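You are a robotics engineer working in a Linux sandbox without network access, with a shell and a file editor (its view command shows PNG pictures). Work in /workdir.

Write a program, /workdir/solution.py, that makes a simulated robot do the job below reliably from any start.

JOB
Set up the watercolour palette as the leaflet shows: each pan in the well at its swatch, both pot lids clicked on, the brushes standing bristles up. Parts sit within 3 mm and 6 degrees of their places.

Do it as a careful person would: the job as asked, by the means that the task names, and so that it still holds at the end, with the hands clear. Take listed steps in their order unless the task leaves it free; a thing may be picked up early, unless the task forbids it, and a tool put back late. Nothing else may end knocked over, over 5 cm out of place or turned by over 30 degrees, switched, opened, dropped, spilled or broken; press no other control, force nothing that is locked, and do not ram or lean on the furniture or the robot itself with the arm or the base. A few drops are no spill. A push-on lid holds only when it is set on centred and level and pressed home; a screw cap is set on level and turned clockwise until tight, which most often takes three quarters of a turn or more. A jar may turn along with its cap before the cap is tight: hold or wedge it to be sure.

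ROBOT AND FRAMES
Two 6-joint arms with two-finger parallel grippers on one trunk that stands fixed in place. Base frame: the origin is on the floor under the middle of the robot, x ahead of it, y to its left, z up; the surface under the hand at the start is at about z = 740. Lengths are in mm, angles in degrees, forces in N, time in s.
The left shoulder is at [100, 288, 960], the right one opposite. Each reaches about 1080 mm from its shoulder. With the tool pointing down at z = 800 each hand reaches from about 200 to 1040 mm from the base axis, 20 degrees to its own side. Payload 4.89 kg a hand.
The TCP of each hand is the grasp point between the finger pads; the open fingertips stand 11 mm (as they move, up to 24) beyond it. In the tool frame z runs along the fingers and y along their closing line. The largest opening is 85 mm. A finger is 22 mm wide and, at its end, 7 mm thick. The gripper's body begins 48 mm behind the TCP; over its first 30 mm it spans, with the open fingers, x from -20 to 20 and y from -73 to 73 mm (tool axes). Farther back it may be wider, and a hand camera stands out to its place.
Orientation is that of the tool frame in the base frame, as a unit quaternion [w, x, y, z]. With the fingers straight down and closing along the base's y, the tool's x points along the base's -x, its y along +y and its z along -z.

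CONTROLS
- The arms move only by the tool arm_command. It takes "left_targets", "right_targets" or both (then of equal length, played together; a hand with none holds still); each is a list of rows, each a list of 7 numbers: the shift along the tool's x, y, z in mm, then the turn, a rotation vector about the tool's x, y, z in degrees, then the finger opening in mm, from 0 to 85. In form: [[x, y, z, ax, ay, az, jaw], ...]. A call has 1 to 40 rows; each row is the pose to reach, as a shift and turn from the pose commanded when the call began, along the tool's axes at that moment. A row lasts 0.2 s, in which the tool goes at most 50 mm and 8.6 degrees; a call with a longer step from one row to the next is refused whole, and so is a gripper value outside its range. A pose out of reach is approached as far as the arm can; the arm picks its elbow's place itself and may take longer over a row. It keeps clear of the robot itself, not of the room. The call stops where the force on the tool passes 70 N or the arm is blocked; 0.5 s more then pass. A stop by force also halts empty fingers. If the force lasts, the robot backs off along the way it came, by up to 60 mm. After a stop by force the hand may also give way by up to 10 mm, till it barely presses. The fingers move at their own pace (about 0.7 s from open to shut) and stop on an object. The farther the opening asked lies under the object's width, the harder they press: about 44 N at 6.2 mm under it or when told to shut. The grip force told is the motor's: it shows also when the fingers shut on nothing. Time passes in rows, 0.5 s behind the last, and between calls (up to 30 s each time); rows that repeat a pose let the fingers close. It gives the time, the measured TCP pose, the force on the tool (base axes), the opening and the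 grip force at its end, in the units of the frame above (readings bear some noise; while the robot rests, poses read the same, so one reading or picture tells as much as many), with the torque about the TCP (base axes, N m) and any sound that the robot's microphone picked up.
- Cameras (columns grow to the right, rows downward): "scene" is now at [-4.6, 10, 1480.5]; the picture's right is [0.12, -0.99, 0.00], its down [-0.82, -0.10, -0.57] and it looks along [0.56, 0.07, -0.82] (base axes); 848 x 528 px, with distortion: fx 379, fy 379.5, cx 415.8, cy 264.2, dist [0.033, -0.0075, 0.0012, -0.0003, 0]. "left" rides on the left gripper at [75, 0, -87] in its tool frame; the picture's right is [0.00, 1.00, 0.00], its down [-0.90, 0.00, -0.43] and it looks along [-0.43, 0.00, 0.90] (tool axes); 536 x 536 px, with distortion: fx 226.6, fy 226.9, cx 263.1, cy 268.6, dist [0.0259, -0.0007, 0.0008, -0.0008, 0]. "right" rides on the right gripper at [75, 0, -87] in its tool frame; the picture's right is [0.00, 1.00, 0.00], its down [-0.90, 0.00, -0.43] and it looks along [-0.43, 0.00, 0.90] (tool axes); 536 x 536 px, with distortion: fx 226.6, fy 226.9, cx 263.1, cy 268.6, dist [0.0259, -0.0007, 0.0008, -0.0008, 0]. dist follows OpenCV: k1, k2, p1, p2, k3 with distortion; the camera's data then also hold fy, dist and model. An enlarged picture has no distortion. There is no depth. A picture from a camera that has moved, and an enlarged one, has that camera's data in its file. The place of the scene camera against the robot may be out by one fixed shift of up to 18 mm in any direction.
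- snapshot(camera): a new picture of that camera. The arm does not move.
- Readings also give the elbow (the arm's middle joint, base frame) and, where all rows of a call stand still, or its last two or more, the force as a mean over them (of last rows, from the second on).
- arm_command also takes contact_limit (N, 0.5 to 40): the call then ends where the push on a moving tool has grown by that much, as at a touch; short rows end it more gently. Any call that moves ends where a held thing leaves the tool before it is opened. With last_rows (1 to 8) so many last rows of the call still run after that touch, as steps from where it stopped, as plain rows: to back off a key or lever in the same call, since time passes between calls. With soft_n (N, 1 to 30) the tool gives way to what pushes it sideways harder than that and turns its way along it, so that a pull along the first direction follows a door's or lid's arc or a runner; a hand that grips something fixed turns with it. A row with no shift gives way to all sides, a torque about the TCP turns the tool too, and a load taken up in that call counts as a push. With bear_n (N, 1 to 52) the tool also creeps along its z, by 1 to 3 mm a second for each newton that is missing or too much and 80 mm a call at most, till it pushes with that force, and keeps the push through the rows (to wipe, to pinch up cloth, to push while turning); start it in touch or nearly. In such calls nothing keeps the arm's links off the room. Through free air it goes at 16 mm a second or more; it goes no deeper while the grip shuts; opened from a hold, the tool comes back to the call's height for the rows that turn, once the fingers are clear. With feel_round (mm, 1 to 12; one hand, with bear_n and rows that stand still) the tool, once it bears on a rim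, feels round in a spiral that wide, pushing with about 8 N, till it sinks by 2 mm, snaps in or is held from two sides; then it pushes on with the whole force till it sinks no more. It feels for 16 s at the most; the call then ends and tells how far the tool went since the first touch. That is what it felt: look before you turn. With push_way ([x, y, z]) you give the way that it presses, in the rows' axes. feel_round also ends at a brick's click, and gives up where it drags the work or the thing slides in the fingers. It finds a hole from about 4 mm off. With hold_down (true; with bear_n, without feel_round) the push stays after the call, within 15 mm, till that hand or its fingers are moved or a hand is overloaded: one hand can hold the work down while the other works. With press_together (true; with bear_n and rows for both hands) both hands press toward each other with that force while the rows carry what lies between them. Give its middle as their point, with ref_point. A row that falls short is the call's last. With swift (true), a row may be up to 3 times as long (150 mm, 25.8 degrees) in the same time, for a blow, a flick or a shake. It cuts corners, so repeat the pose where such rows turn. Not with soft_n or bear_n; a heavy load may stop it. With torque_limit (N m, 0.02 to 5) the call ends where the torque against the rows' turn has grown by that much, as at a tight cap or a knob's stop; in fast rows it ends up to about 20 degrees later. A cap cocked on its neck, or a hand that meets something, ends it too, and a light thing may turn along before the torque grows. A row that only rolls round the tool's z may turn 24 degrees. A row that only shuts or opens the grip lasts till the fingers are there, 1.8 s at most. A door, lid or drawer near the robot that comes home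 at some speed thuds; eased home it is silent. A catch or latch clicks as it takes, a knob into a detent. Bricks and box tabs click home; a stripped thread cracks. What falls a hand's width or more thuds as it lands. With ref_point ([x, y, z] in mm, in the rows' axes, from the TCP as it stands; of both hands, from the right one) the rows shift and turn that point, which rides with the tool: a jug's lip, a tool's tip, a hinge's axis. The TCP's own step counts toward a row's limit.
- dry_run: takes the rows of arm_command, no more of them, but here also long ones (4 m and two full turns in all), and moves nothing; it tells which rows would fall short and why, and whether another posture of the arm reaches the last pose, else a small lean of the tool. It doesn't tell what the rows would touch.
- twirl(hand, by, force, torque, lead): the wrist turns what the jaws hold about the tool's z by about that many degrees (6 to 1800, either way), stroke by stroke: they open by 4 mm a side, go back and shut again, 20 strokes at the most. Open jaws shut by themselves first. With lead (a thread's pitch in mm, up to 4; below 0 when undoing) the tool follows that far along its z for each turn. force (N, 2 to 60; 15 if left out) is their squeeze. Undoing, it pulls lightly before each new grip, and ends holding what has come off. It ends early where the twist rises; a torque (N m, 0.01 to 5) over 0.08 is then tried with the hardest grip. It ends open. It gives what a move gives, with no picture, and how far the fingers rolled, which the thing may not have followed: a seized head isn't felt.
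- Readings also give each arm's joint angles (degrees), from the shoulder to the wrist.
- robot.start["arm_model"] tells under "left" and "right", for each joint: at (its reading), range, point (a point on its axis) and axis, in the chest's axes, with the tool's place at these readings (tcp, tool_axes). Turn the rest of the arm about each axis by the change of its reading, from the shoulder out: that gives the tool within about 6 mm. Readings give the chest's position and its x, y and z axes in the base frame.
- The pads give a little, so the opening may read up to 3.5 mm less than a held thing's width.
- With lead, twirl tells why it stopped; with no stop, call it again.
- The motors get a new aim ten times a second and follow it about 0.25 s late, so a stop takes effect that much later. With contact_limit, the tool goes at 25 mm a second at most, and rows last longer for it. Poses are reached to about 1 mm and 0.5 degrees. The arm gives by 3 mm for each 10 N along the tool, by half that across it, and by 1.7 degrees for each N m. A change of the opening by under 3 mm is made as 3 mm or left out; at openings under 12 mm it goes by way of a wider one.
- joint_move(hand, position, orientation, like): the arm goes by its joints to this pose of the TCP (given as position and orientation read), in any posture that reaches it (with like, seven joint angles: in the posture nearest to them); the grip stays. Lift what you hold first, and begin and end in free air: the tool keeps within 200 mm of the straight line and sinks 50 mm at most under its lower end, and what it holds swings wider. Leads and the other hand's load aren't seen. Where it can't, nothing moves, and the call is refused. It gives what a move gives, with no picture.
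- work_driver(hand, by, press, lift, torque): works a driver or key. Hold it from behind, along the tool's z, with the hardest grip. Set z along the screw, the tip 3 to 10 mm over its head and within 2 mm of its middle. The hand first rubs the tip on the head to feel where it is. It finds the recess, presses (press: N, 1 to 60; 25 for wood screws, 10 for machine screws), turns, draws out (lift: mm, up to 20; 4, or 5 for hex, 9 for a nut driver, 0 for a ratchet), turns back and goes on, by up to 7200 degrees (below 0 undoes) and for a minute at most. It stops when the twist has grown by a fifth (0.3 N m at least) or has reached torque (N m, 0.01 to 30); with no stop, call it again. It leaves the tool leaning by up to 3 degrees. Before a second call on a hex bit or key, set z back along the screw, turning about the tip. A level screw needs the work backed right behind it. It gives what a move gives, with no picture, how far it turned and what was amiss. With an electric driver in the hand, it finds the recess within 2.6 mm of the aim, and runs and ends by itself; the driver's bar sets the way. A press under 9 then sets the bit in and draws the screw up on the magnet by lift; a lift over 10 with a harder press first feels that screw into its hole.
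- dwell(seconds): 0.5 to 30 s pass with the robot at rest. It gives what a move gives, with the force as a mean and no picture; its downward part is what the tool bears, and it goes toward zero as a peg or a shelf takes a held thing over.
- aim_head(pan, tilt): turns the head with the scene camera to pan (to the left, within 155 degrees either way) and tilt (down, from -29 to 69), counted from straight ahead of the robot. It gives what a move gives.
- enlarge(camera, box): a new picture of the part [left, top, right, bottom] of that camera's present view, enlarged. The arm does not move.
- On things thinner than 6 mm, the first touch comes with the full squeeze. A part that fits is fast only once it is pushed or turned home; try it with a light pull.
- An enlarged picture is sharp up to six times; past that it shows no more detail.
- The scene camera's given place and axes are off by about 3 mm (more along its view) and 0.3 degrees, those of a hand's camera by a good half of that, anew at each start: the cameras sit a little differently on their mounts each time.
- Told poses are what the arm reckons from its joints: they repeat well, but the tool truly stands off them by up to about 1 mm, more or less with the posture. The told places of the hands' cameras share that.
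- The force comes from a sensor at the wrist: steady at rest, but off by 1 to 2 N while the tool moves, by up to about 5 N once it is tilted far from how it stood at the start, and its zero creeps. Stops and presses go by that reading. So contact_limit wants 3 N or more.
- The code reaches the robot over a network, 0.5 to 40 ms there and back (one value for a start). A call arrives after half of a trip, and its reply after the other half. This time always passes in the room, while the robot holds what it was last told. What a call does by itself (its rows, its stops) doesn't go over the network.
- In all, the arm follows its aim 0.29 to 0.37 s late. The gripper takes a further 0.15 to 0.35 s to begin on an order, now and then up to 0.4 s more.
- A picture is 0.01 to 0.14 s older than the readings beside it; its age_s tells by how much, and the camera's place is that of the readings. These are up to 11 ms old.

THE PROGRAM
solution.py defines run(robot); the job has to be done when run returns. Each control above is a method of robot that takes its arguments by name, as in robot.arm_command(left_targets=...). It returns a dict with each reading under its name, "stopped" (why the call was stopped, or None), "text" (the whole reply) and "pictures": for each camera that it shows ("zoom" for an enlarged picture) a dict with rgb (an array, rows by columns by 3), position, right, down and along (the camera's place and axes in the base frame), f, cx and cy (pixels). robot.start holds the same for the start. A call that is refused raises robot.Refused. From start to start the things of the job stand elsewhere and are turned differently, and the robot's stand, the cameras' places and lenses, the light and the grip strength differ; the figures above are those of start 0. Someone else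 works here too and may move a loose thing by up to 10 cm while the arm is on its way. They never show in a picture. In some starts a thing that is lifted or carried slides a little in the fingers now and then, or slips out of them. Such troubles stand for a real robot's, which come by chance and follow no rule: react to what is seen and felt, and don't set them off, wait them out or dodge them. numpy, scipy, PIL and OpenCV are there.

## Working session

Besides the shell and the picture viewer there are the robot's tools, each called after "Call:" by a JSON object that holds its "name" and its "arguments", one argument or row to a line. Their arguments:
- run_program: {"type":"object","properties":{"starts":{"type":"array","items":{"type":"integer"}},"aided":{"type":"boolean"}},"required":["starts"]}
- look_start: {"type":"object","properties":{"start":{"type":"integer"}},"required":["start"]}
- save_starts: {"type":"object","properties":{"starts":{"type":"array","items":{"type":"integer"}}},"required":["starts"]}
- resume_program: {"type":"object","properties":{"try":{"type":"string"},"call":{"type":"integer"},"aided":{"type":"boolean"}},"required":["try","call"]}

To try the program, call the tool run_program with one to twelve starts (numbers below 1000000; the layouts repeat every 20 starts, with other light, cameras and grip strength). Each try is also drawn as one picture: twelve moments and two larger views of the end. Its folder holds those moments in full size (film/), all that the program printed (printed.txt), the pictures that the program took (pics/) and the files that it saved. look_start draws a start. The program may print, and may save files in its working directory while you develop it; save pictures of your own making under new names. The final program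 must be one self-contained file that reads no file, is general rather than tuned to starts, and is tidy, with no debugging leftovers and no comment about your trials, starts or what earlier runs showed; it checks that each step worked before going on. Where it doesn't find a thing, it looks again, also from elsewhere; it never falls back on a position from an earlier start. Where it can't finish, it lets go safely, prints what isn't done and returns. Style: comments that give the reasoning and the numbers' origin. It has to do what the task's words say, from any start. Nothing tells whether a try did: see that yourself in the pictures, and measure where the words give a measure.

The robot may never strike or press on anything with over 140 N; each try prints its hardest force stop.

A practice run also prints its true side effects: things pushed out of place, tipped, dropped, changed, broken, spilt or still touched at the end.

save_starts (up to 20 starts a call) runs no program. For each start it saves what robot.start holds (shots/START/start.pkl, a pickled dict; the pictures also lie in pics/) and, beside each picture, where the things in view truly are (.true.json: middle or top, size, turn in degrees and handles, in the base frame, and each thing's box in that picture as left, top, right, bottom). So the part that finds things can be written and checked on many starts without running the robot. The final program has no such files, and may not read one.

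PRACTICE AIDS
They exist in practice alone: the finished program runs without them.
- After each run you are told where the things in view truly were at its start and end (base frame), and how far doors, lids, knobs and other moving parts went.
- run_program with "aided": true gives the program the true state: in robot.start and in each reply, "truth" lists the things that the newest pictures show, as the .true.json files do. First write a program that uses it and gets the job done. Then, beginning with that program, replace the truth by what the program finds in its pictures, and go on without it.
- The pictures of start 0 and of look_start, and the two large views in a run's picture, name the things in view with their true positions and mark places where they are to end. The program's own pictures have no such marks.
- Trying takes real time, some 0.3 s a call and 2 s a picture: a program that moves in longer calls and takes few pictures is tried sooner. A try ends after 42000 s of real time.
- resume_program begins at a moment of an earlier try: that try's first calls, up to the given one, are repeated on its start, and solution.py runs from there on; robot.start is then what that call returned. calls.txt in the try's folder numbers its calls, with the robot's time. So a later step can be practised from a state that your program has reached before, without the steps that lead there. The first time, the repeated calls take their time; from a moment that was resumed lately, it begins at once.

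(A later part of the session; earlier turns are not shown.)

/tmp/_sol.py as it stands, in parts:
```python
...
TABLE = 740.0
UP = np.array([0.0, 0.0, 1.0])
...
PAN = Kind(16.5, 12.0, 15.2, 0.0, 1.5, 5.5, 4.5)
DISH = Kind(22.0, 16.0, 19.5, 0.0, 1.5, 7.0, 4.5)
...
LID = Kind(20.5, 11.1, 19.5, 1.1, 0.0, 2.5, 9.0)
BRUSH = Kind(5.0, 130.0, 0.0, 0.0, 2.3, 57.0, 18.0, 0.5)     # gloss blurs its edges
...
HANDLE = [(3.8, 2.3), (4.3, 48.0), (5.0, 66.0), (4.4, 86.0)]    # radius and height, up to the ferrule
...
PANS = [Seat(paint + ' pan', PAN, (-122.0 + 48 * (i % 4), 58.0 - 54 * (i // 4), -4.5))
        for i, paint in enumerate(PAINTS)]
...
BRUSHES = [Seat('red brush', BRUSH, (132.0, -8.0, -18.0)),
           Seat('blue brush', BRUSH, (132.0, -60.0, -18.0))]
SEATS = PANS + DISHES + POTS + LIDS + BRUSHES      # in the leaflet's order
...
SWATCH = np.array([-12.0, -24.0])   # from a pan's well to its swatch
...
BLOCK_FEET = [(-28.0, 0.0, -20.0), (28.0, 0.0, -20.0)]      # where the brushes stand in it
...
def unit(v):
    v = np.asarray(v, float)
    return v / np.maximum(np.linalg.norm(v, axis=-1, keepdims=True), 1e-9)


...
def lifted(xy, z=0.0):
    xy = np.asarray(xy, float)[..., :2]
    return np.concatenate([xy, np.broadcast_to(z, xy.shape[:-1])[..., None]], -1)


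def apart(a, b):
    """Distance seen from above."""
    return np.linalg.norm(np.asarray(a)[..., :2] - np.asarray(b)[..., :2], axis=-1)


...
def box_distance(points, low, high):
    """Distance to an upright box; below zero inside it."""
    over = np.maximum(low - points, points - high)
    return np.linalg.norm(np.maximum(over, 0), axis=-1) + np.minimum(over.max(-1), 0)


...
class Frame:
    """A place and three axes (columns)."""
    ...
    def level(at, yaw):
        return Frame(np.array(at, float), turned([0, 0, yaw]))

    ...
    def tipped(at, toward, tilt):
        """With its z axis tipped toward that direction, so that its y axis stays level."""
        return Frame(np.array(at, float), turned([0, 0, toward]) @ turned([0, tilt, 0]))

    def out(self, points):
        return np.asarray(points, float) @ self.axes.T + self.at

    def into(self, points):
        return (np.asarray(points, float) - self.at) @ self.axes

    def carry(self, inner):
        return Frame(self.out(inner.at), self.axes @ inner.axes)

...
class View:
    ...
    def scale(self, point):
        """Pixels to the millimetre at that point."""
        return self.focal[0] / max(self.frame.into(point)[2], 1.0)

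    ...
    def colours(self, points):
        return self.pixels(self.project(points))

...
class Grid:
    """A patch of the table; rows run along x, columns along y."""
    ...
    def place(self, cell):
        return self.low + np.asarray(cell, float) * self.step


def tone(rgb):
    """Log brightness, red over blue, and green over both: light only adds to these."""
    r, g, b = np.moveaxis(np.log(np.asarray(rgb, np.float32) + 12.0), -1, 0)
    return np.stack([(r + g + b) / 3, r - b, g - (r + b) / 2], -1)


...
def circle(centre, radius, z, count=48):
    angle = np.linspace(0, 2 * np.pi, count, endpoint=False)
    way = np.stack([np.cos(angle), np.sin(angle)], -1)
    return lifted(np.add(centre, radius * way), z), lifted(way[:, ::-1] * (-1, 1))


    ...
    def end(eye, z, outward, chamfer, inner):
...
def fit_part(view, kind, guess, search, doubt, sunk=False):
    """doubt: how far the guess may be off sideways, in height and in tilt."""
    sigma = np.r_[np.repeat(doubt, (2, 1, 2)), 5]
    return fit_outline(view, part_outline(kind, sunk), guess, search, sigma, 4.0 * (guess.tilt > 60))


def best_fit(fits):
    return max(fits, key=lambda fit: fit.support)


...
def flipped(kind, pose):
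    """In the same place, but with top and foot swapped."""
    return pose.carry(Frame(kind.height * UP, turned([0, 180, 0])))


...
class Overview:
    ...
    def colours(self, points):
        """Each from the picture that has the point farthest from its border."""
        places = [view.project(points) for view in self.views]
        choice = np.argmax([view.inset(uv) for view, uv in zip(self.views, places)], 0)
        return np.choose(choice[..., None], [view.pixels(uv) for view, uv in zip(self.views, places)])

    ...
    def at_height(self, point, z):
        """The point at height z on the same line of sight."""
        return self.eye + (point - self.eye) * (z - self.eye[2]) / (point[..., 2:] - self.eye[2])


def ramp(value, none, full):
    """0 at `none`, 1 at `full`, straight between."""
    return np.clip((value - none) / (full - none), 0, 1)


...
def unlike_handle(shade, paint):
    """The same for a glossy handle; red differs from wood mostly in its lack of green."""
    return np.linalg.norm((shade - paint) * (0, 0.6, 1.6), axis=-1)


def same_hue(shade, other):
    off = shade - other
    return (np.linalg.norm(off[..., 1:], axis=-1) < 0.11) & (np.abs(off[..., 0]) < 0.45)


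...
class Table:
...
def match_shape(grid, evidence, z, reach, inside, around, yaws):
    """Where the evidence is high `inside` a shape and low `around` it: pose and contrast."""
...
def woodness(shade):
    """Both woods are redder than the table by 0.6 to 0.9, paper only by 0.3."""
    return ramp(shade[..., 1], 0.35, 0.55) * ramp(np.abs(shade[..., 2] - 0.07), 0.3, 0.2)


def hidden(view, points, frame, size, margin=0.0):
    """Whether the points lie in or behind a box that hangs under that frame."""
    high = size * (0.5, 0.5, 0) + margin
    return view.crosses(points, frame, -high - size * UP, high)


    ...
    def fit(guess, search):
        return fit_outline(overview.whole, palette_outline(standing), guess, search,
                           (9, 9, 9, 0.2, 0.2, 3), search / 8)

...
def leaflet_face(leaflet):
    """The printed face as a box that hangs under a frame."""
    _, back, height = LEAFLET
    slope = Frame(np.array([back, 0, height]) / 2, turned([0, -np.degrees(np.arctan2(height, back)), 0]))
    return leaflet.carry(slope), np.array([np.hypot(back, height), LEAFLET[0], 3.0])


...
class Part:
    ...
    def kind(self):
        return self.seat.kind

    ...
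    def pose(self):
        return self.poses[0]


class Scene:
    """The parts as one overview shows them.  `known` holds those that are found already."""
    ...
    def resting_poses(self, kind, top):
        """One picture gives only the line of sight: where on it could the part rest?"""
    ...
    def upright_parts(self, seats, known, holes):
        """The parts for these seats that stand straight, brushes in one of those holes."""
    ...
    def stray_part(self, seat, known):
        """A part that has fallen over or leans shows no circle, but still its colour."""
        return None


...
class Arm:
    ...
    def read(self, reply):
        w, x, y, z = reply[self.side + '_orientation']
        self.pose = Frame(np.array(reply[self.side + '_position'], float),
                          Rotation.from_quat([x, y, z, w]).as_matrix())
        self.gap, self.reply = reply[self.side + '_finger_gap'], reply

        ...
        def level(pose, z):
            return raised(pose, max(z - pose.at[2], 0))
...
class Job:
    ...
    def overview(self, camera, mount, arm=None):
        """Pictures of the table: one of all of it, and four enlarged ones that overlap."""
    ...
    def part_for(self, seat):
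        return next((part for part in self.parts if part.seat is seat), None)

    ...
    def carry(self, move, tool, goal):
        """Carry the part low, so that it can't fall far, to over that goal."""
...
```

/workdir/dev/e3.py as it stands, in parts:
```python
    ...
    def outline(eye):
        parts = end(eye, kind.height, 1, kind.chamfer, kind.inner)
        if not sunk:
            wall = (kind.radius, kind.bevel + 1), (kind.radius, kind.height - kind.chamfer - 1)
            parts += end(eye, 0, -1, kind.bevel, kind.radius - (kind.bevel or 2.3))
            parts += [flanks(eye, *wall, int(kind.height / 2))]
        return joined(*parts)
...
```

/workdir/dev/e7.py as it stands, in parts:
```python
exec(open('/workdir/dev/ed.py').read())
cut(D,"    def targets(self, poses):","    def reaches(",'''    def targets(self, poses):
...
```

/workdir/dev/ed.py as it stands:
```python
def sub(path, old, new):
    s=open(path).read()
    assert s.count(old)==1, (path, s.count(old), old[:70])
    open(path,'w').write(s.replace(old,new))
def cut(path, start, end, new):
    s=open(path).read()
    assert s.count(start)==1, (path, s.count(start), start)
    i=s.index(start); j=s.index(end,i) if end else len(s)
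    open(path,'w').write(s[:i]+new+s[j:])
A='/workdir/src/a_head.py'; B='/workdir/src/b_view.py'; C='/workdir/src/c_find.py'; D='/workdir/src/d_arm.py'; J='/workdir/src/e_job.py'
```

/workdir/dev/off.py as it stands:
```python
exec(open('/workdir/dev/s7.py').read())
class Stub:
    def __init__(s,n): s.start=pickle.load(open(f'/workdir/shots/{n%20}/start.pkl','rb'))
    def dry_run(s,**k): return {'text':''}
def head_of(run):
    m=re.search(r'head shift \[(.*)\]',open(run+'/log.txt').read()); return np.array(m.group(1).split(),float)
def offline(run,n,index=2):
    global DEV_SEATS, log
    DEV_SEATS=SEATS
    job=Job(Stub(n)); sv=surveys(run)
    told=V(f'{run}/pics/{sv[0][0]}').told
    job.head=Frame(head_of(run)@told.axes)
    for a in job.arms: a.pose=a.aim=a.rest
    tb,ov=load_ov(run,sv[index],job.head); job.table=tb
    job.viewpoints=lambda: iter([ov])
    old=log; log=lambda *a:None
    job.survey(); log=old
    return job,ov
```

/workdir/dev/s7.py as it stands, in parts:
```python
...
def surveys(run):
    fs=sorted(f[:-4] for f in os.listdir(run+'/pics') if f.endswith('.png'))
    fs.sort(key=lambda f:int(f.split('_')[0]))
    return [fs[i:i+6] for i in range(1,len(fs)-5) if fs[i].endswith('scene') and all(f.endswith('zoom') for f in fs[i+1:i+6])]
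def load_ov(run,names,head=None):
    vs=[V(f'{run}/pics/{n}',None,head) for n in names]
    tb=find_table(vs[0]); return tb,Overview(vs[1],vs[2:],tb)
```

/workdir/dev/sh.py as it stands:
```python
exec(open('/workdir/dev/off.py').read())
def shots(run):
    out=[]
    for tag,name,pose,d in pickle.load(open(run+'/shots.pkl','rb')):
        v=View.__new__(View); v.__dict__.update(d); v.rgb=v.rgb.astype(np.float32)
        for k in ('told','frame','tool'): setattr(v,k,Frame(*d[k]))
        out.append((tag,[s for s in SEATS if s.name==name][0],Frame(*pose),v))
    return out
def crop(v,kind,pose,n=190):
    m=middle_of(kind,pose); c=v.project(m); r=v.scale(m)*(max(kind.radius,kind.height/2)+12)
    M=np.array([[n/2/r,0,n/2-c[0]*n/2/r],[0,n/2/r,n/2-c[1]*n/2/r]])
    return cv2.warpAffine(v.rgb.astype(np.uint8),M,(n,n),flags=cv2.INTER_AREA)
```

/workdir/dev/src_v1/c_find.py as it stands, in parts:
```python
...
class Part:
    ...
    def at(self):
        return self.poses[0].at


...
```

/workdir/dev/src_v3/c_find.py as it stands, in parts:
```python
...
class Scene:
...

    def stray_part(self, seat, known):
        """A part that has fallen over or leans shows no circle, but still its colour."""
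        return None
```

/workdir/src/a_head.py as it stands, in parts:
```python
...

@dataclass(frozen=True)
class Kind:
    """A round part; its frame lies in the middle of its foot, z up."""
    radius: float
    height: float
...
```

View /workdir/v/a.png

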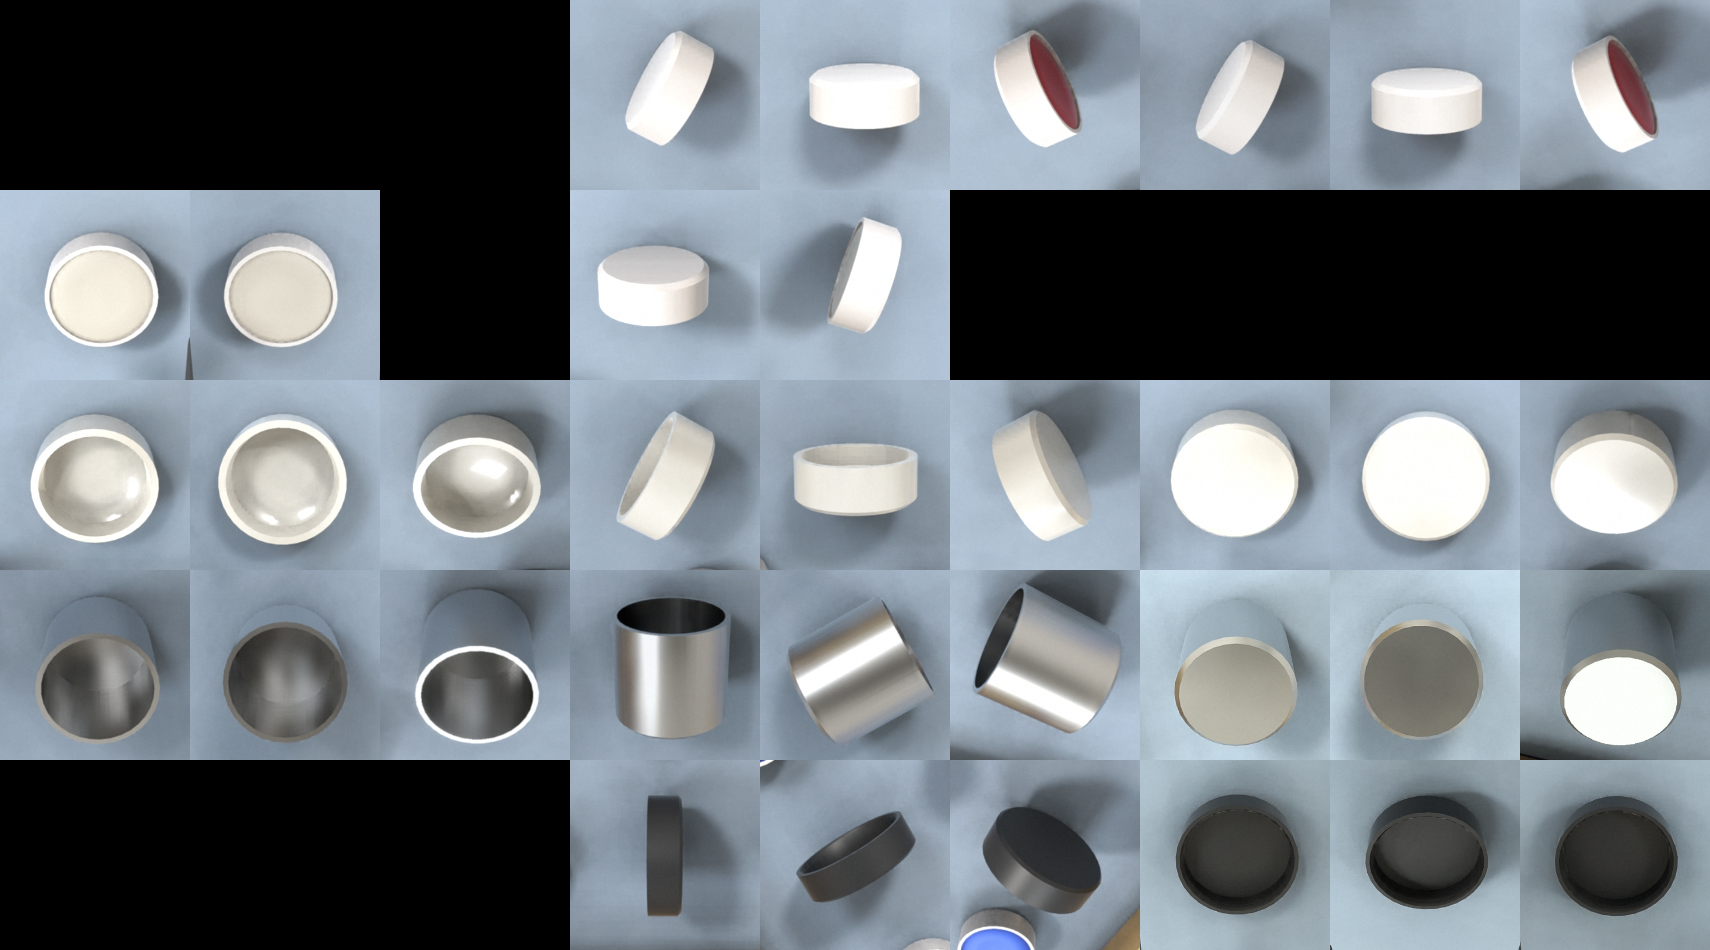

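```bash
cd /workdir; cat > dev/o3.py <<'EOF'
exec(open('/workdir/dev/sh.py').read())
S=shots('/workdir/runs/028_start1')
def cues(v,kind,pose):
    eye=pose.into(v.frame.at); top=eye[2]>kind.height/2
    z=kind.height if top else 0; rise=abs(eye[2]-z)/np.hypot(*eye[:2])
    inner=kind.inner if kind is not LID else 18.2
    radii=[3,6,9,inner-5,inner-3,inner-1.5,inner-0.5,(inner+kind.radius)/2]
    P=pose.out([circle((0,0),r,z,32)[0] for r in radii]); T=tone(v.colours(P))
    b=T[...,0]; face=b[:6]
    A=np.c_[np.ones(192),pose.into(P[:6]).reshape(-1,3)[:,:2]]
    res=face.ravel()-A@np.linalg.lstsq(A,face.ravel(),rcond=None)[0]
    return ('open' if top!=(kind is LID) else 'shut'),round(rise,2),'spread',np.std(res).round(3),'rim-in',np.percentile(b[7]-b[6],[25,50]).round(2),'rim-mid',np.median(T[7]-T[2],0).round(2)
for name in ['red pan','white pan','dish','inner pot','inner lid']:
  for t,s,p,v in S:
    if s.name!=name: continue
    if name=='red pan' and t=='inverted': pass
    f=fit_part(v,s.kind,p,12,(9,2,2)); g=fit_part(v,s.kind,flipped(s.kind,f.pose),2,(9,2,2))
    print(name,t,round(f.pose.tilt),'sup %.2f %.2f'%(f.support,g.support),*cues(v,s.kind,f.pose))
EOF
python dev/o3.py
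```

```text
red pan pick 0 sup 0.99 0.89 open 0.62 spread 0.069 rim-in [0.51 0.86] rim-mid [ 0.91 -1.02  0.54]
red pan lying 90 sup 0.86 0.46 shut 0.18 spread 0.008 rim-in [-0.19 -0.15] rim-mid [-0.24 -0.09  0.  ]
red pan lying 90 sup 0.83 0.34 shut 0.22 spread 0.008 rim-in [-0.23 -0.18] rim-mid [-0.28 -0.1   0.  ]
red pan lying 90 sup 0.83 0.64 open 0.27 spread 0.088 rim-in [0.24 0.55] rim-mid [ 0.6  -0.4   0.29]
red pan lying 90 sup 0.90 0.40 shut 0.24 spread 0.007 rim-in [-0.23 -0.15] rim-mid [-0.22 -0.11  0.  ]
red pan pick 90 sup 0.84 0.48 open 0.37 spread 0.118 rim-in [0.24 0.55] rim-mid [ 0.77 -0.6   0.39]
red pan inverted 90 sup 0.93 0.45 shut 0.18 spread 0.008 rim-in [-0.2  -0.16] rim-mid [-0.26 -0.09  0.01]
red pan inverted 90 sup 0.93 0.45 shut 0.23 spread 0.008 rim-in [-0.23 -0.18] rim-mid [-0.31 -0.1   0.  ]
red pan inverted 90 sup 0.79 0.68 open 0.26 spread 0.082 rim-in [0.23 0.54] rim-mid [ 0.62 -0.38  0.28]
red pan inverted 90 sup 0.95 0.41 shut 0.26 spread 0.008 rim-in [-0.23 -0.18] rim-mid [-0.24 -0.11  0.01]
white pan upright 0 sup 0.97 0.97 open 1.95 spread 0.017 rim-in [0.18 0.25] rim-mid [ 0.07 -0.09 -0.02]
white pan upright 0 sup 0.99 0.99 open 1.92 spread 0.02 rim-in [0.23 0.27] rim-mid [ 0.12 -0.06 -0.02]
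white pan pick 0 sup 0.99 0.86 open 0.62 spread 0.044 rim-in [0.16 0.24] rim-mid [ 0.12 -0.07 -0.02]
white pan lying 90 sup 0.81 0.46 shut 0.41 spread 0.009 rim-in [-0.21 -0.1 ] rim-mid [-0.12 -0.11  0.01]
white pan lying 90 sup 0.73 0.73 open 0.11 spread 0.058 rim-in [0.01 0.12] rim-mid [ 0.15 -0.02 -0.01]
white pan pick 90 sup 0.78 0.52 shut 1.31 spread 0.01 rim-in [-0.34 -0.05] rim-mid [-0.07 -0.03  0.01]
dish upright 0 sup 0.95 0.97 open 1.9 spread 0.102 rim-in [0.18 0.3 ] rim-mid [ 0.2  -0.06 -0.01]
dish upright 0 sup 0.98 1.00 open 3.51 spread 0.105 rim-in [0.13 0.2 ] rim-mid [ 0.16 -0.02  0.  ]
dish upright 0 sup 0.95 0.98 open 1.25 spread 0.126 rim-in [0.22 0.38] rim-mid [ 0.39 -0.07 -0.01]
dish upright 0 sup 0.97 0.98 open 1.95 spread 0.108 rim-in [0.16 0.29] rim-mid [ 0.15 -0.01 -0.  ]
dish pick 0 sup 0.97 0.86 open 0.63 spread 0.071 rim-in [0.11 0.27] rim-mid [ 0.36 -0.03 -0.  ]
dish lying 90 sup 0.86 0.59 open 0.16 spread 0.039 rim-in [-0.    0.06] rim-mid [ 0.08 -0.12 -0.01]
dish lying 90 sup 0.80 0.54 open 0.2 spread 0.048 rim-in [0.03 0.09] rim-mid [ 0.1  -0.11 -0.01]
dish lying 90 sup 0.92 0.45 shut 0.25 spread 0.018 rim-in [-0.13  0.04] rim-mid [ 0.09 -0.06  0.  ]
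dish lying 90 sup 0.82 0.56 open 0.23 spread 0.049 rim-in [0.01 0.06] rim-mid [ 0.12 -0.09 -0.01]
dish pick 90 sup 1.00 0.46 shut 0.15 spread 0.047 rim-in [-0.12 -0.06] rim-mid [ 0.05 -0.05  0.  ]
dish inverted 180 sup 0.98 0.60 shut 1.97 spread 0.008 rim-in [-0.18 -0.08] rim-mid [-0.12  0.02  0.01]
dish inverted 180 sup 1.00 0.60 shut 3.66 spread 0.005 rim-in [-0.16 -0.09] rim-mid [-0.08  0.05  0.01]
dish inverted 180 sup 0.95 0.64 shut 1.26 spread 0.03 rim-in [-0.24 -0.2 ] rim-mid [-0.22  0.02  0.  ]
dish inverted 180 sup 0.95 0.58 shut 1.97 spread 0.029 rim-in [-0.14 -0.1 ] rim-mid [-0.1 -0.  -0. ]
inner pot upright 0 sup 0.86 0.81 open 1.96 spread 0.229 rim-in [0.27 0.55] rim-mid [0.42 0.05 0.01]
inner pot upright 0 sup 0.90 0.89 open 3.5 spread 0.255 rim-in [0.2  0.32] rim-mid [0.01 0.05 0.01]
inner pot upright 0 sup 0.90 0.85 open 1.27 spread 0.236 rim-in [0.87 1.05] rim-mid [ 0.92 -0.01 -0.01]
inner pot upright 0 sup 0.75 0.72 open 1.93 spread 0.239 rim-in [-0.12  0.02] rim-mid [0.03 0.05 0.01]
inner pot pick 0 sup 0.95 0.62 open 0.63 spread 0.316 rim-in [0.94 1.19] rim-mid [0.91 0.06 0.01]
inner pot lying 90 sup 0.76 0.56 open 0.35 spread 0.321 rim-in [0.87 1.11] rim-mid [ 1.03 -0.13  0.  ]
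inner pot lying 90 sup 0.78 0.78 open 0.04 spread 0.144 rim-in [0.05 0.09] rim-mid [ 0.25 -0.12 -0.  ]
inner pot lying 90 sup 0.80 0.64 open 0.18 spread 0.126 rim-in [0.53 0.67] rim-mid [ 0.81 -0.12 -0.  ]
inner pot lying 90 sup 0.82 0.82 shut 0.05 spread 0.04 rim-in [-0.    0.02] rim-mid [ 0.01  0.   -0.  ]
inner pot pick 90 sup 0.84 0.58 shut 1.2 spread 0.038 rim-in [-0.34 -0.  ] rim-mid [ 0.01 -0.01  0.01]
inner pot inverted 180 sup 0.86 0.57 shut 1.89 spread 0.022 rim-in [-0.17  0.08] rim-mid [ 0.08 -0.03 -0.01]
inner pot inverted 180 sup 0.94 0.74 shut 3.51 spread 0.029 rim-in [0.22 0.28] rim-mid [ 0.32 -0.01 -0.  ]
inner pot inverted 180 sup 0.83 0.47 shut 1.23 spread 0.004 rim-in [-0.64 -0.58] rim-mid [-0.58  0.03  0.02]
inner pot inverted 180 sup 0.86 0.52 shut 1.96 spread 0.018 rim-in [-0.01  0.12] rim-mid [ 0.11 -0.05 -0.01]
inner lid pick 0 sup 0.83 0.58 shut 0.62 spread 0.02 rim-in [-0.01  0.05] rim-mid [ 0.07 -0.03  0.  ]
inner lid lying 90 sup 0.77 0.77 open 0.03 spread 0.089 rim-in [0.   0.08] rim-mid [ 0.06 -0.04 -0.01]
inner lid lying 90 sup 0.66 0.56 open 0.18 spread 0.196 rim-in [0.23 0.35] rim-mid [ 0.21 -0.13  0.  ]
inner lid lying 90 sup 0.95 0.56 shut 0.53 spread 0.033 rim-in [0.04 0.11] rim-mid [ 0.1  -0.01  0.  ]
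inner lid lying 91 sup 0.56 0.62 open 0.4 spread 0.189 rim-in [0.12 0.32] rim-mid [ 0.36 -0.09  0.01]
inner lid pick 90 sup 0.63 0.99 open 1.3 spread 0.135 rim-in [0.04 0.22] rim-mid [0.2  0.02 0.  ]
inner lid pick 91 sup 0.48 0.84 open 0.2 spread 0.063 rim-in [-0.01  0.01] rim-mid [-0.01  0.   -0.  ]
inner lid pick 90 sup 0.67 0.55 open 0.18 spread 0.197 rim-in [0.23 0.39] rim-mid [ 0.14 -0.13 -0.  ]
inner lid inverted 180 sup 0.59 0.90 open 1.94 spread 0.189 rim-in [0.25 0.48] rim-mid [ 0.13 -0.01 -0.  ]
inner lid inverted 180 sup 0.60 0.94 open 1.26 spread 0.268 rim-in [0.12 0.52] rim-mid [ 0.13  0.01 -0.01]
inner lid inverted 180 sup 0.62 0.96 open 1.96 spread 0.176 rim-in [0.23 0.39] rim-mid [ 0.16 -0.   -0.01]
```

```bash
cd /workdir; cat > dev/o4.py <<'EOF'
exec(open('/workdir/dev/sh.py').read())
S=shots('/workdir/runs/028_start1')
ims=[]
for t,s,p,v in S:
    if s.name=='inner lid' and t=='inverted':
        g=fit_part(v,LID,flipped(LID,p),12,(9,2,2)); pose=flipped(LID,g.pose)
        ims.append(np.clip(crop(v,LID,pose,560).astype(float)*2.2,0,255).astype(np.uint8))
        rr=np.arange(15,22,0.35)
        P=pose.out([circle((0,0),r,0,64)[0] for r in rr]); c=v.colours(P).mean(-1)
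        far=(pose.into(P[0])[:,:2]@pose.into(v.frame.at)[:2])<0
        print(pose.at,pose.tilt,v.scale(pose.at)); print(np.c_[rr,np.median(c[:,far],1),np.median(c[:,~far],1)].T.round(1))
Image.fromarray(np.hstack(ims)).save('/workdir/v/a.png')
EOF
python dev/o4.py
```

```text
[ 922.42 -155.07  751.87] 179.9684205061649 5.327944759176036
[[ 15.   15.4  15.7  16.   16.4  16.8  17.1  17.4  17.8  18.2  18.5  18.8  19.2  19.5  19.9  20.2  20.6  20.9  21.3  21.6]
 [ 26.6  26.2  26.4  28.5  30.3  33.2  36.3  37.7  40.3  43.   49.4  69.6  70.4  69.2  97.8 144.5 155.6 157.5 157.4 160.1]
 [ 52.9  53.   52.6  52.   51.1  51.3  50.8  50.   49.   48.9  48.9  48.7  54.6  62.5  63.7  63.8  65.6  89.3  91.5  93.5]]
[ 922.66 -155.98  751.91] 179.92647665766557 5.343278240430511
[[ 15.   15.4  15.7  16.   16.4  16.8  17.1  17.4  17.8  18.2  18.5  18.8  19.2  19.5  19.9  20.2  20.6  20.9  21.3  21.6]
 [ 24.4  26.4  26.5  28.   30.1  33.4  34.4  34.6  37.7  46.4  70.6  74.6  75.2  89.3 172.7 177.5 177.3 177.8 178.9 179.7]
 [ 65.8  65.7  65.7  65.   65.3  64.5  63.   63.9  63.2  62.7  62.1  61.1  63.6  65.   68.6  69.1  70.7  70.1  60.8  61.7]]
[ 921.31 -154.8   751.89] 179.7992356976023 5.322870422828515
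[[ 15.   15.4  15.7  16.   16.4  16.8  17.1  17.4  17.8  18.2  18.5  18.8  19.2  19.5  19.9  20.2  20.6  20.9  21.3  21.6]
 [ 21.   22.1  22.3  25.1  24.9  28.   30.8  32.7  34.6  35.6  44.   58.2  58.2  55.9  84.4 138.6 138.1 138.9 139.5 140.2]
 [ 44.7  44.2  44.1  44.2  42.9  42.6  42.3  41.7  41.8  40.7  40.   38.7  42.7  54.4  55.6  55.4  57.5  84.6  85.7  89.3]]
```

View /workdir/v/a.png

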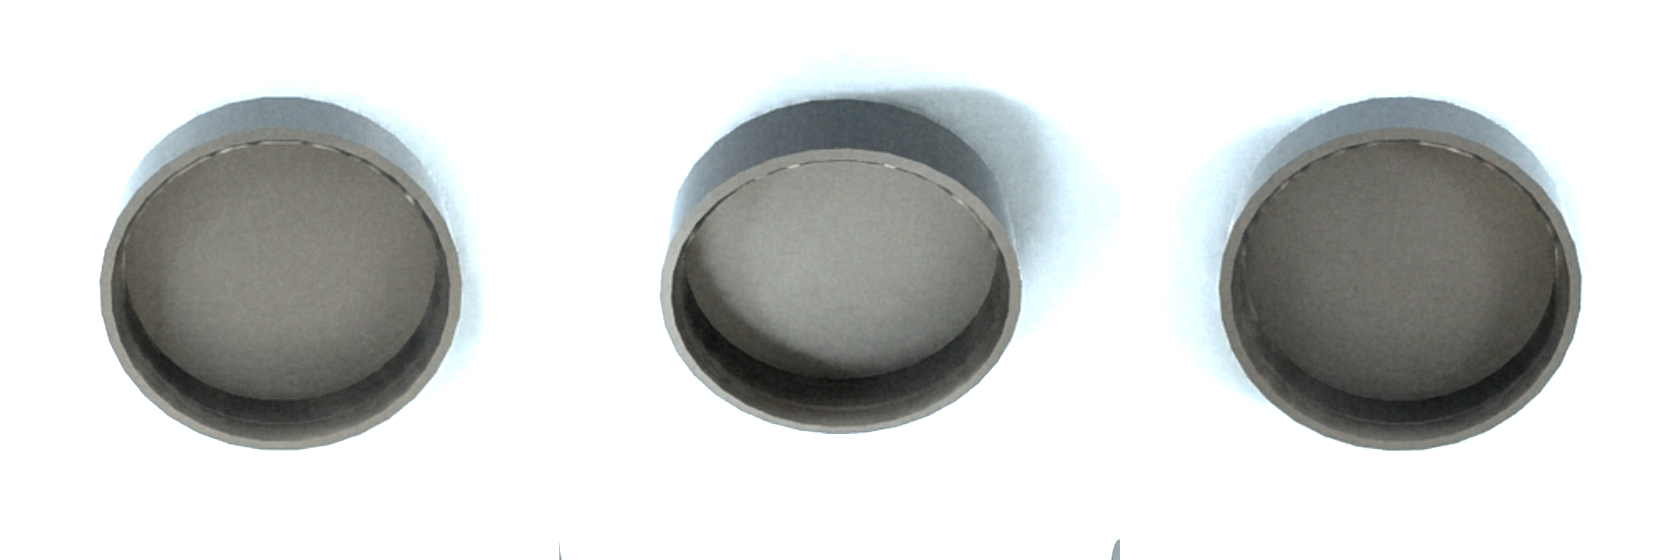

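```bash
cd /workdir; cat > dev/e8.py <<'EOF'
exec(open('/workdir/dev/ed.py').read())
sub(B,"kind.radius - (kind.bevel or 2.3))","kind.radius - kind.bevel)")
open(B,'a').write('''

def right_way(view, kind, pose):
    """The pose, flipped if the end that faces the camera looks like the other one."""
    eye = pose.into(view.frame.at)
    z = kind.height * (eye[2] > kind.height / 2)
    if abs(eye[2] - z) < 0.3 * np.hypot(*eye[:2]):      # too slanting to tell
        return pose
    radii = [*np.linspace(3, kind.inner - 2, 6), kind.inner - 0.5, (kind.inner + kind.radius) / 2]
    rings = np.array([circle((0, 0), radius, z, 32)[0] for radius in radii])
    light = tone(view.colours(pose.out(rings)))[..., 0]
    if kind is PAN:     # a rim is lighter than the paint's edge by 0.2 or more; a foot's bevel is darker
        mouth = np.median(light[-1] - light[-2]) > 0.07
    else:               # a shut end is evenly lit to within 0.04; a hollow has its shadows
        plane, face = lifted(rings[:-2], 1).reshape(-1, 3), light[:-2].ravel()
        uneven = np.std(face - plane @ np.linalg.lstsq(plane, face, rcond=None)[0])
        mouth = uneven > (0.05 if kind is DISH else 0.09)
    return pose if mouth == ((z > 0) != (kind is LID)) else flipped(kind, pose)
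''')
cut(C,"    def stray_part(self, seat, known):",None,'''    def strange(self, points, known):
        """Whether these points show something that is no table, wood, mark or known thing."""
        view, shade = self.overview.whole, self.overview.shade(points)
        on_table = self.overview.at_height(points, TABLE)
        on_wood = self.palette.into(self.overview.at_height(points, self.palette.at[2]))
        strange = ~same_hue(shade, 0) & (woodness(shade) < 0.5) & ~hidden(view, on_table, *self.screen, 5)
        strange &= box_distance(on_table[..., :2], self.table.low, self.table.high) < 0
        for seat in PANS:
            strange &= apart(on_wood, seat.place[:2] + SWATCH) > 10
        for seat in BRUSHES:
            strange &= apart(on_wood, seat.place) > 13
        for part in known:
            for z in np.arange(0, part.kind.height + 4, 4.0):
                axis = part.pose.out(z * UP)
                strange &= apart(self.overview.at_height(points, axis[2]), axis) > part.kind.radius + 3
        return strange

    def stray_parts(self, seat, known):
        """A part that has fallen over shows no circle; gives each thing that it may be, the largest first."""
        kind, grid = seat.kind, Grid(self.table.low - 15, self.table.high, 1.5)
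        points = grid.points(TABLE + min(kind.height / 2, kind.radius))
        strange = self.strange(points, known)
        if kind is BRUSH:
            return self.fallen_brush(seat, grid, points, strange)
        strange = cv2.morphologyEx(strange.astype(np.uint8), cv2.MORPH_OPEN, np.ones((3, 3)))
        cover = cv2.GaussianBlur(strange.astype(float), (0, 0), 0.7 * kind.radius / grid.step)
        cells = np.argwhere((cover == maximum_filter(cover, 21)) & (cover > 0.12))
        log('strays', [(points[tuple(c)][:2].round().tolist(), cover[tuple(c)].round(2)) for c in cells])  #DEV
        return [Part(seat, self.resting_poses(kind, points[tuple(cell)] + kind.height / 2 * UP))
                for cell in sorted(cells, key=lambda cell: -cover[tuple(cell)])]

    def fallen_brush(self, seat, grid, points, strange):
        """A stripe of the handle's colour; its ferrule and bristles show beyond one end."""
        paint = ramp(unlike_handle(self.overview.shade(points), self.paints[seat]), 0.45, 0.2) * strange
        half = np.array([(HANDLE[-1][1] - HANDLE[0][1]) / 2, 3.5])
        stripe, contrast = match_shape(grid, paint, points[0, 0, 2], 54, half, half + 7, range(0, 180, 3))
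        log('stripe', stripe.at, stripe.yaw, contrast)  #DEV
        poses = []
        for turn, (foot, tip) in product((0, 180), BRUSH_RESTS):
            way = Frame.level(stripe.at, stripe.yaw + turn)
            ends = [self.overview.at_height(way.out((x, 0, 0)), TABLE + BRUSH.radius + z)
                    for x, z in ((-half[0] - HANDLE[0][1], foot), (half[0], tip))]
            lying = Frame(ends[0], np.tile(unit(ends[1] - ends[0]), (3, 1)).T)
            poses.append(Frame.tipped(lying.at, lying.toward, lying.tilt))
        return [Part(seat, poses)] * (contrast > 0.2)
''')
sub(A,"\n\n@dataclass(frozen=True)\nclass Seat:","""# How high both ends of a fallen brush's handle may lie: on the table, the wood, pans or pots.
BRUSH_RESTS = [(0, 0), (22, 22), (30, 30), (0, 14), (0, 28), (28, 8), (40, 20), (24, 38), (42, 28), (30, 52)]


@dataclass(frozen=True)
class Seat:""")
EOF
python dev/e8.py; cat > dev/o5.py <<'EOF'
exec(open('/workdir/dev/sh.py').read())
run='/workdir/runs/028_start1'
S=shots(run)
bad=0
for t,s,p,v in S:
    if s.kind is BRUSH: continue
    f=best_fit(fit_part(v,s.kind,q,12,(9,2,2)) for q in (p,flipped(s.kind,p)))
    r=right_way(v,s.kind,f.pose); ok=r.axes[:,2]@p.axes[:,2]>0
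    if not ok: print('wrong',t,s.name,f.support)
job,ov=offline(run,1)
sv=surveys(run); print([s[0] for s in sv])
ims=[]
for idx in (3,4):
    tb,ov=load_ov(run,sv[idx],job.head)
    sc=Scene(ov,job.table,job.palette,job.paints,leaflet_face(job.leaflet))
    holes=list(job.block.out(BLOCK_FEET))
    log=lambda *a:None
    parts=sc.upright_parts(SEATS,[],holes); log=print
    print([(p.seat.name,p.pose.at[:2].round().tolist()) for p in parts if apart(p.pose.at,job.part_for(p.seat).pose.at)>5],'missing',[s.name for s in SEATS if s not in [p.seat for p in parts]])
    known=[p for p in parts if apart(p.pose.at,job.part_for(p.seat).pose.at)<5]
    t0=time.time(); sc.stray_parts(PANS[5],known); print(time.time()-t0); b=sc.stray_parts(BRUSHES[0],known); print(b and b[0].pose,time.time()-t0); sc.stray_parts(BRUSHES[1],known)
    g=Grid(job.table.low-15,(1060,580),1.0); P=g.points(746)
    im=ov.colours(P).astype(np.uint8); st=sc.strange(P,known); im2=im.copy(); im2[st]=(255,0,255)
    ims.append(np.hstack([im[::-1,::-1],im2[::-1,::-1]]))
Image.fromarray(np.vstack(ims)).save('/workdir/v/a.png')
EOF
python dev/o5.py
```

```text
wrong upright white pan 0.9742367267608643
wrong lying inner pot 0.7825702428817749
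wrong pick inner lid 0.8377814292907715
['003_scene', '018_scene', '024_scene', '256_scene', '395_scene']
[('inner pot', [789.0, -94.0]), ('outer pot', [561.0, -63.0]), ('inner lid', [761.0, -205.0])] missing ['white pan', 'red pan', 'dish', 'outer lid', 'red brush']
strays [([538.0, 355.0], np.float64(0.71)), ([568.0, 88.0], np.float64(0.65)), ([572.0, 26.0], np.float64(0.8)), ([596.0, -64.0], np.float64(0.81)), ([600.0, -131.0], np.float64(0.43)), ([625.0, 104.0], np.float64(0.64)), ([668.0, 178.0], np.float64(0.17)), ([670.0, 31.0], np.float64(0.26)), ([686.0, -86.0], np.float64(0.44)), ([702.0, 289.0], np.float64(0.24)), ([768.0, -210.0], np.float64(0.67)), ([770.0, 290.0], np.float64(0.24)), ([820.0, -98.0], np.float64(0.74)), ([1046.0, 476.0], np.float64(0.69)), ([1207.0, 560.0], np.float64(0.59))]
1.9978389739990234
stripe [680.5 -81.5 745. ] 150.0 0.7786254Traceback (most recent call last):
  File "/workdir/dev/o5.py", line 21, in <module>
    t0=time.time(); sc.stray_parts(PANS[5],known); print(time.time()-t0); b=sc.stray_parts(BRUSHES[0],known); print(b and b[0].pose,time.time()-t0); sc.stray_parts(BRUSHES[1],known)
                                                                            ~~~~~~~~~~~~~~^^^^^^^^^^^^^^^^^^
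  File "/tmp/_sol.py", line 859, in stray_parts
    return self.fallen_brush(seat, grid, points, strange)
           ~~~~~~~~~~~~~~~~~^^^^^^^^^^^^^^^^^^^^^^^^^^^^^
  File "/tmp/_sol.py", line 880, in fallen_brush
    return [Part(seat, poses)] * (contrast > 0.2)
           ~~~~~~~~~~~~~~~~~~~~^~~~~~~~~~~~~~~~~~
TypeError: can't multiply sequence by non-int of type 'numpy.bool'
```

View /workdir/v/a.png

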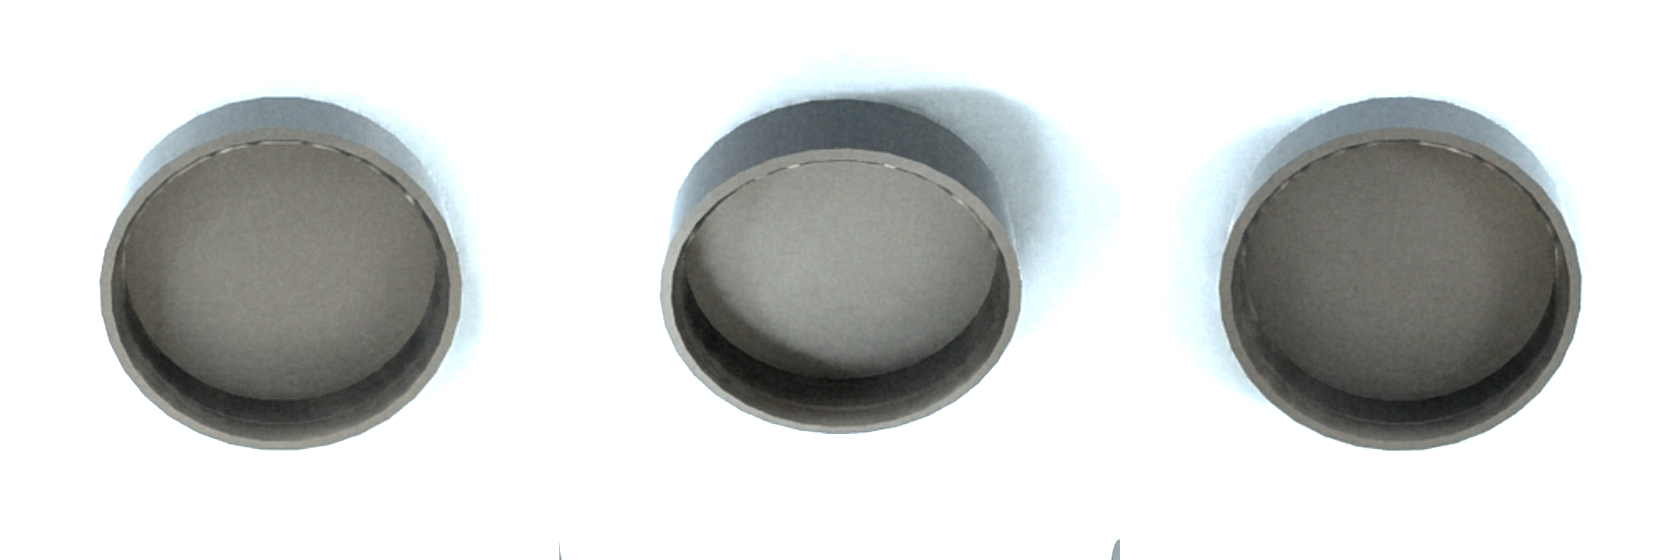

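```bash
cd /workdir; cat > dev/e9.py <<'EOF'
exec(open('/workdir/dev/ed.py').read())
cut(B,"def right_way(",None,'''def right_way(view, kind, fit, before):
    """Of the fit and its flipped twin, the one whose end toward the camera looks right."""
    fits = [fit, fit_part(view, kind, flipped(kind, fit.pose), 2, (9, 2, 2))]
    # The first is to have its mouth toward the camera; a lid's mouth is its foot.
    fits.sort(key=lambda each: each.pose.into(view.frame.at)[2], reverse=kind is not LID)
    mouth = fits[0].pose.carry(Frame(kind.height * (kind is not LID) * UP))
    if abs(unit(mouth.into(view.frame.at))[2]) < 0.3:       # too slanting to see into
        return max(fits, key=lambda each: each.support + 0.1 * each.pose.axes[:, 2] @ before.axes[:, 2])
    radii = [*np.linspace(3, kind.inner - 2, 6), kind.inner - 0.5, (kind.inner + kind.radius) / 2]
    rings = np.array([circle((0, 0), radius, 0, 32)[0] for radius in radii])
    light = tone(view.colours(mouth.out(rings)))[..., 0]
    if kind is PAN:     # its rim is lighter than the paint's edge by 0.2 or more; its foot's bevel is darker
        log('  rim', np.median(light[-1] - light[-2]).round(2))  #DEV
        return fits[0] if np.median(light[-1] - light[-2]) > 0.07 else fits[1]
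    # A shut end is evenly lit to within 0.04, while a hollow has its shadows.
    plane, face = lifted(rings[:-2], 1).reshape(-1, 3), light[:-2].ravel()
    uneven = np.std(face - plane @ np.linalg.lstsq(plane, face, rcond=None)[0])
    log('  uneven', uneven.round(3))  #DEV
    return fits[0] if uneven > (0.05 if kind is DISH else 0.09) else fits[1]
''')
sub(C,"        return [Part(seat, poses)] * (contrast > 0.2)","        return [Part(seat, poses)] if contrast > 0.2 else []")
EOF
python dev/e9.py; sed -i 's/r=right_way(v,s.kind,f.pose); ok/log=lambda *a:print(t,s.name,*a,end=";"); r=right_way(v,s.kind,f,p).pose; ok/' dev/o5.py; python dev/o5.py | sed 's/np.float64//g'
```

```text
pick red pan   rim 0.86;upright white pan   rim 0.25;upright white pan   rim 0.27;pick white pan   rim 0.24;lying white pan   rim -0.11;upright dish   uneven 0.096;upright dish   uneven 0.093;upright dish   uneven 0.121;upright dish   uneven 0.101;pick dish   uneven 0.07;upright inner pot   uneven 0.228;upright inner pot   uneven 0.243;upright inner pot   uneven 0.221;upright inner pot   uneven 0.233;pick inner pot   uneven 0.268;lying inner pot   uneven 0.289;pick inner lid   uneven 0.02;lying inner lid   uneven 0.032;lying inner lid   uneven 0.177;pick red pan   rim 0.55;pick white pan   rim -0.0;inverted dish   uneven 0.007;inverted dish   uneven 0.004;inverted dish   uneven 0.028;inverted dish   uneven 0.027;pick inner pot   uneven 0.033;inverted inner pot   uneven 0.019;inverted inner pot   uneven 0.028;inverted inner pot   uneven 0.004;inverted inner pot   uneven 0.016;pick inner lid   uneven 0.133;wrong pick inner lid 0.8377814292907715
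inverted inner lid   uneven 0.17;inverted inner lid   uneven 0.265;inverted inner lid   uneven 0.161;['003_scene', '018_scene', '024_scene', '256_scene', '395_scene']
[('inner pot', [789.0, -94.0]), ('outer pot', [561.0, -63.0]), ('inner lid', [761.0, -205.0])] missing ['white pan', 'red pan', 'dish', 'outer lid', 'red brush']
strays [([538.0, 355.0], (0.71)), ([568.0, 88.0], (0.65)), ([572.0, 26.0], (0.8)), ([596.0, -64.0], (0.81)), ([600.0, -131.0], (0.43)), ([625.0, 104.0], (0.64)), ([668.0, 178.0], (0.17)), ([670.0, 31.0], (0.26)), ([686.0, -86.0], (0.44)), ([702.0, 289.0], (0.24)), ([768.0, -210.0], (0.67)), ([770.0, 290.0], (0.24)), ([820.0, -98.0], (0.74)), ([1046.0, 476.0], (0.69)), ([1207.0, 560.0], (0.59))]
1.7810423374176025
stripe [680.5 -81.5 745. ] 150.0 0.7786254
Frame(at=array([ 718.74, -103.57,  745.  ]), axes=array([[-0.  , -0.5 , -0.87],
       [ 0.  , -0.87,  0.5 ],
       [-1.  ,  0.  ,  0.  ]])) 4.48272705078125
stripe [767.5 -90.5 745. ] 96.00000000000001 0.026422977
[('white pan', [574.0, 398.0]), ('dish', [562.0, 8.0]), ('inner pot', [789.0, -94.0]), ('outer pot', [561.0, -81.0]), ('inner lid', [761.0, -204.0]), ('outer lid', [923.0, -155.0])] missing ['red pan', 'red brush']
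strays [([556.0, 102.0], (0.65)), ([564.0, 10.0], (0.91)), ([576.0, -136.0], (0.45)), ([576.0, 400.0], (0.75)), ([583.0, -83.0], (0.74)), ([667.0, 244.0], (0.15)), ([668.0, 175.0], (0.18)), ([670.0, 22.0], (0.25)), ([686.0, -86.0], (0.43)), ([702.0, 289.0], (0.24)), ([768.0, -210.0], (0.67)), ([769.0, 290.0], (0.24)), ([820.0, -98.0], (0.74)), ([922.0, -154.0], (0.9)), ([1051.0, 476.0], (0.67)), ([1207.0, 560.0], (0.61))]
1.7194058895111084
stripe [679.  -81.5 745. ] 150.0 0.77309495
Frame(at=array([ 717.24, -103.58,  745.  ]), axes=array([[-0.  , -0.5 , -0.87],
       [ 0.  , -0.87,  0.5 ],
       [-1.  ,  0.  ,  0.  ]])) 4.458199977874756
stripe [ 770.5 -104.   745. ] 102.0 0.025521997
```

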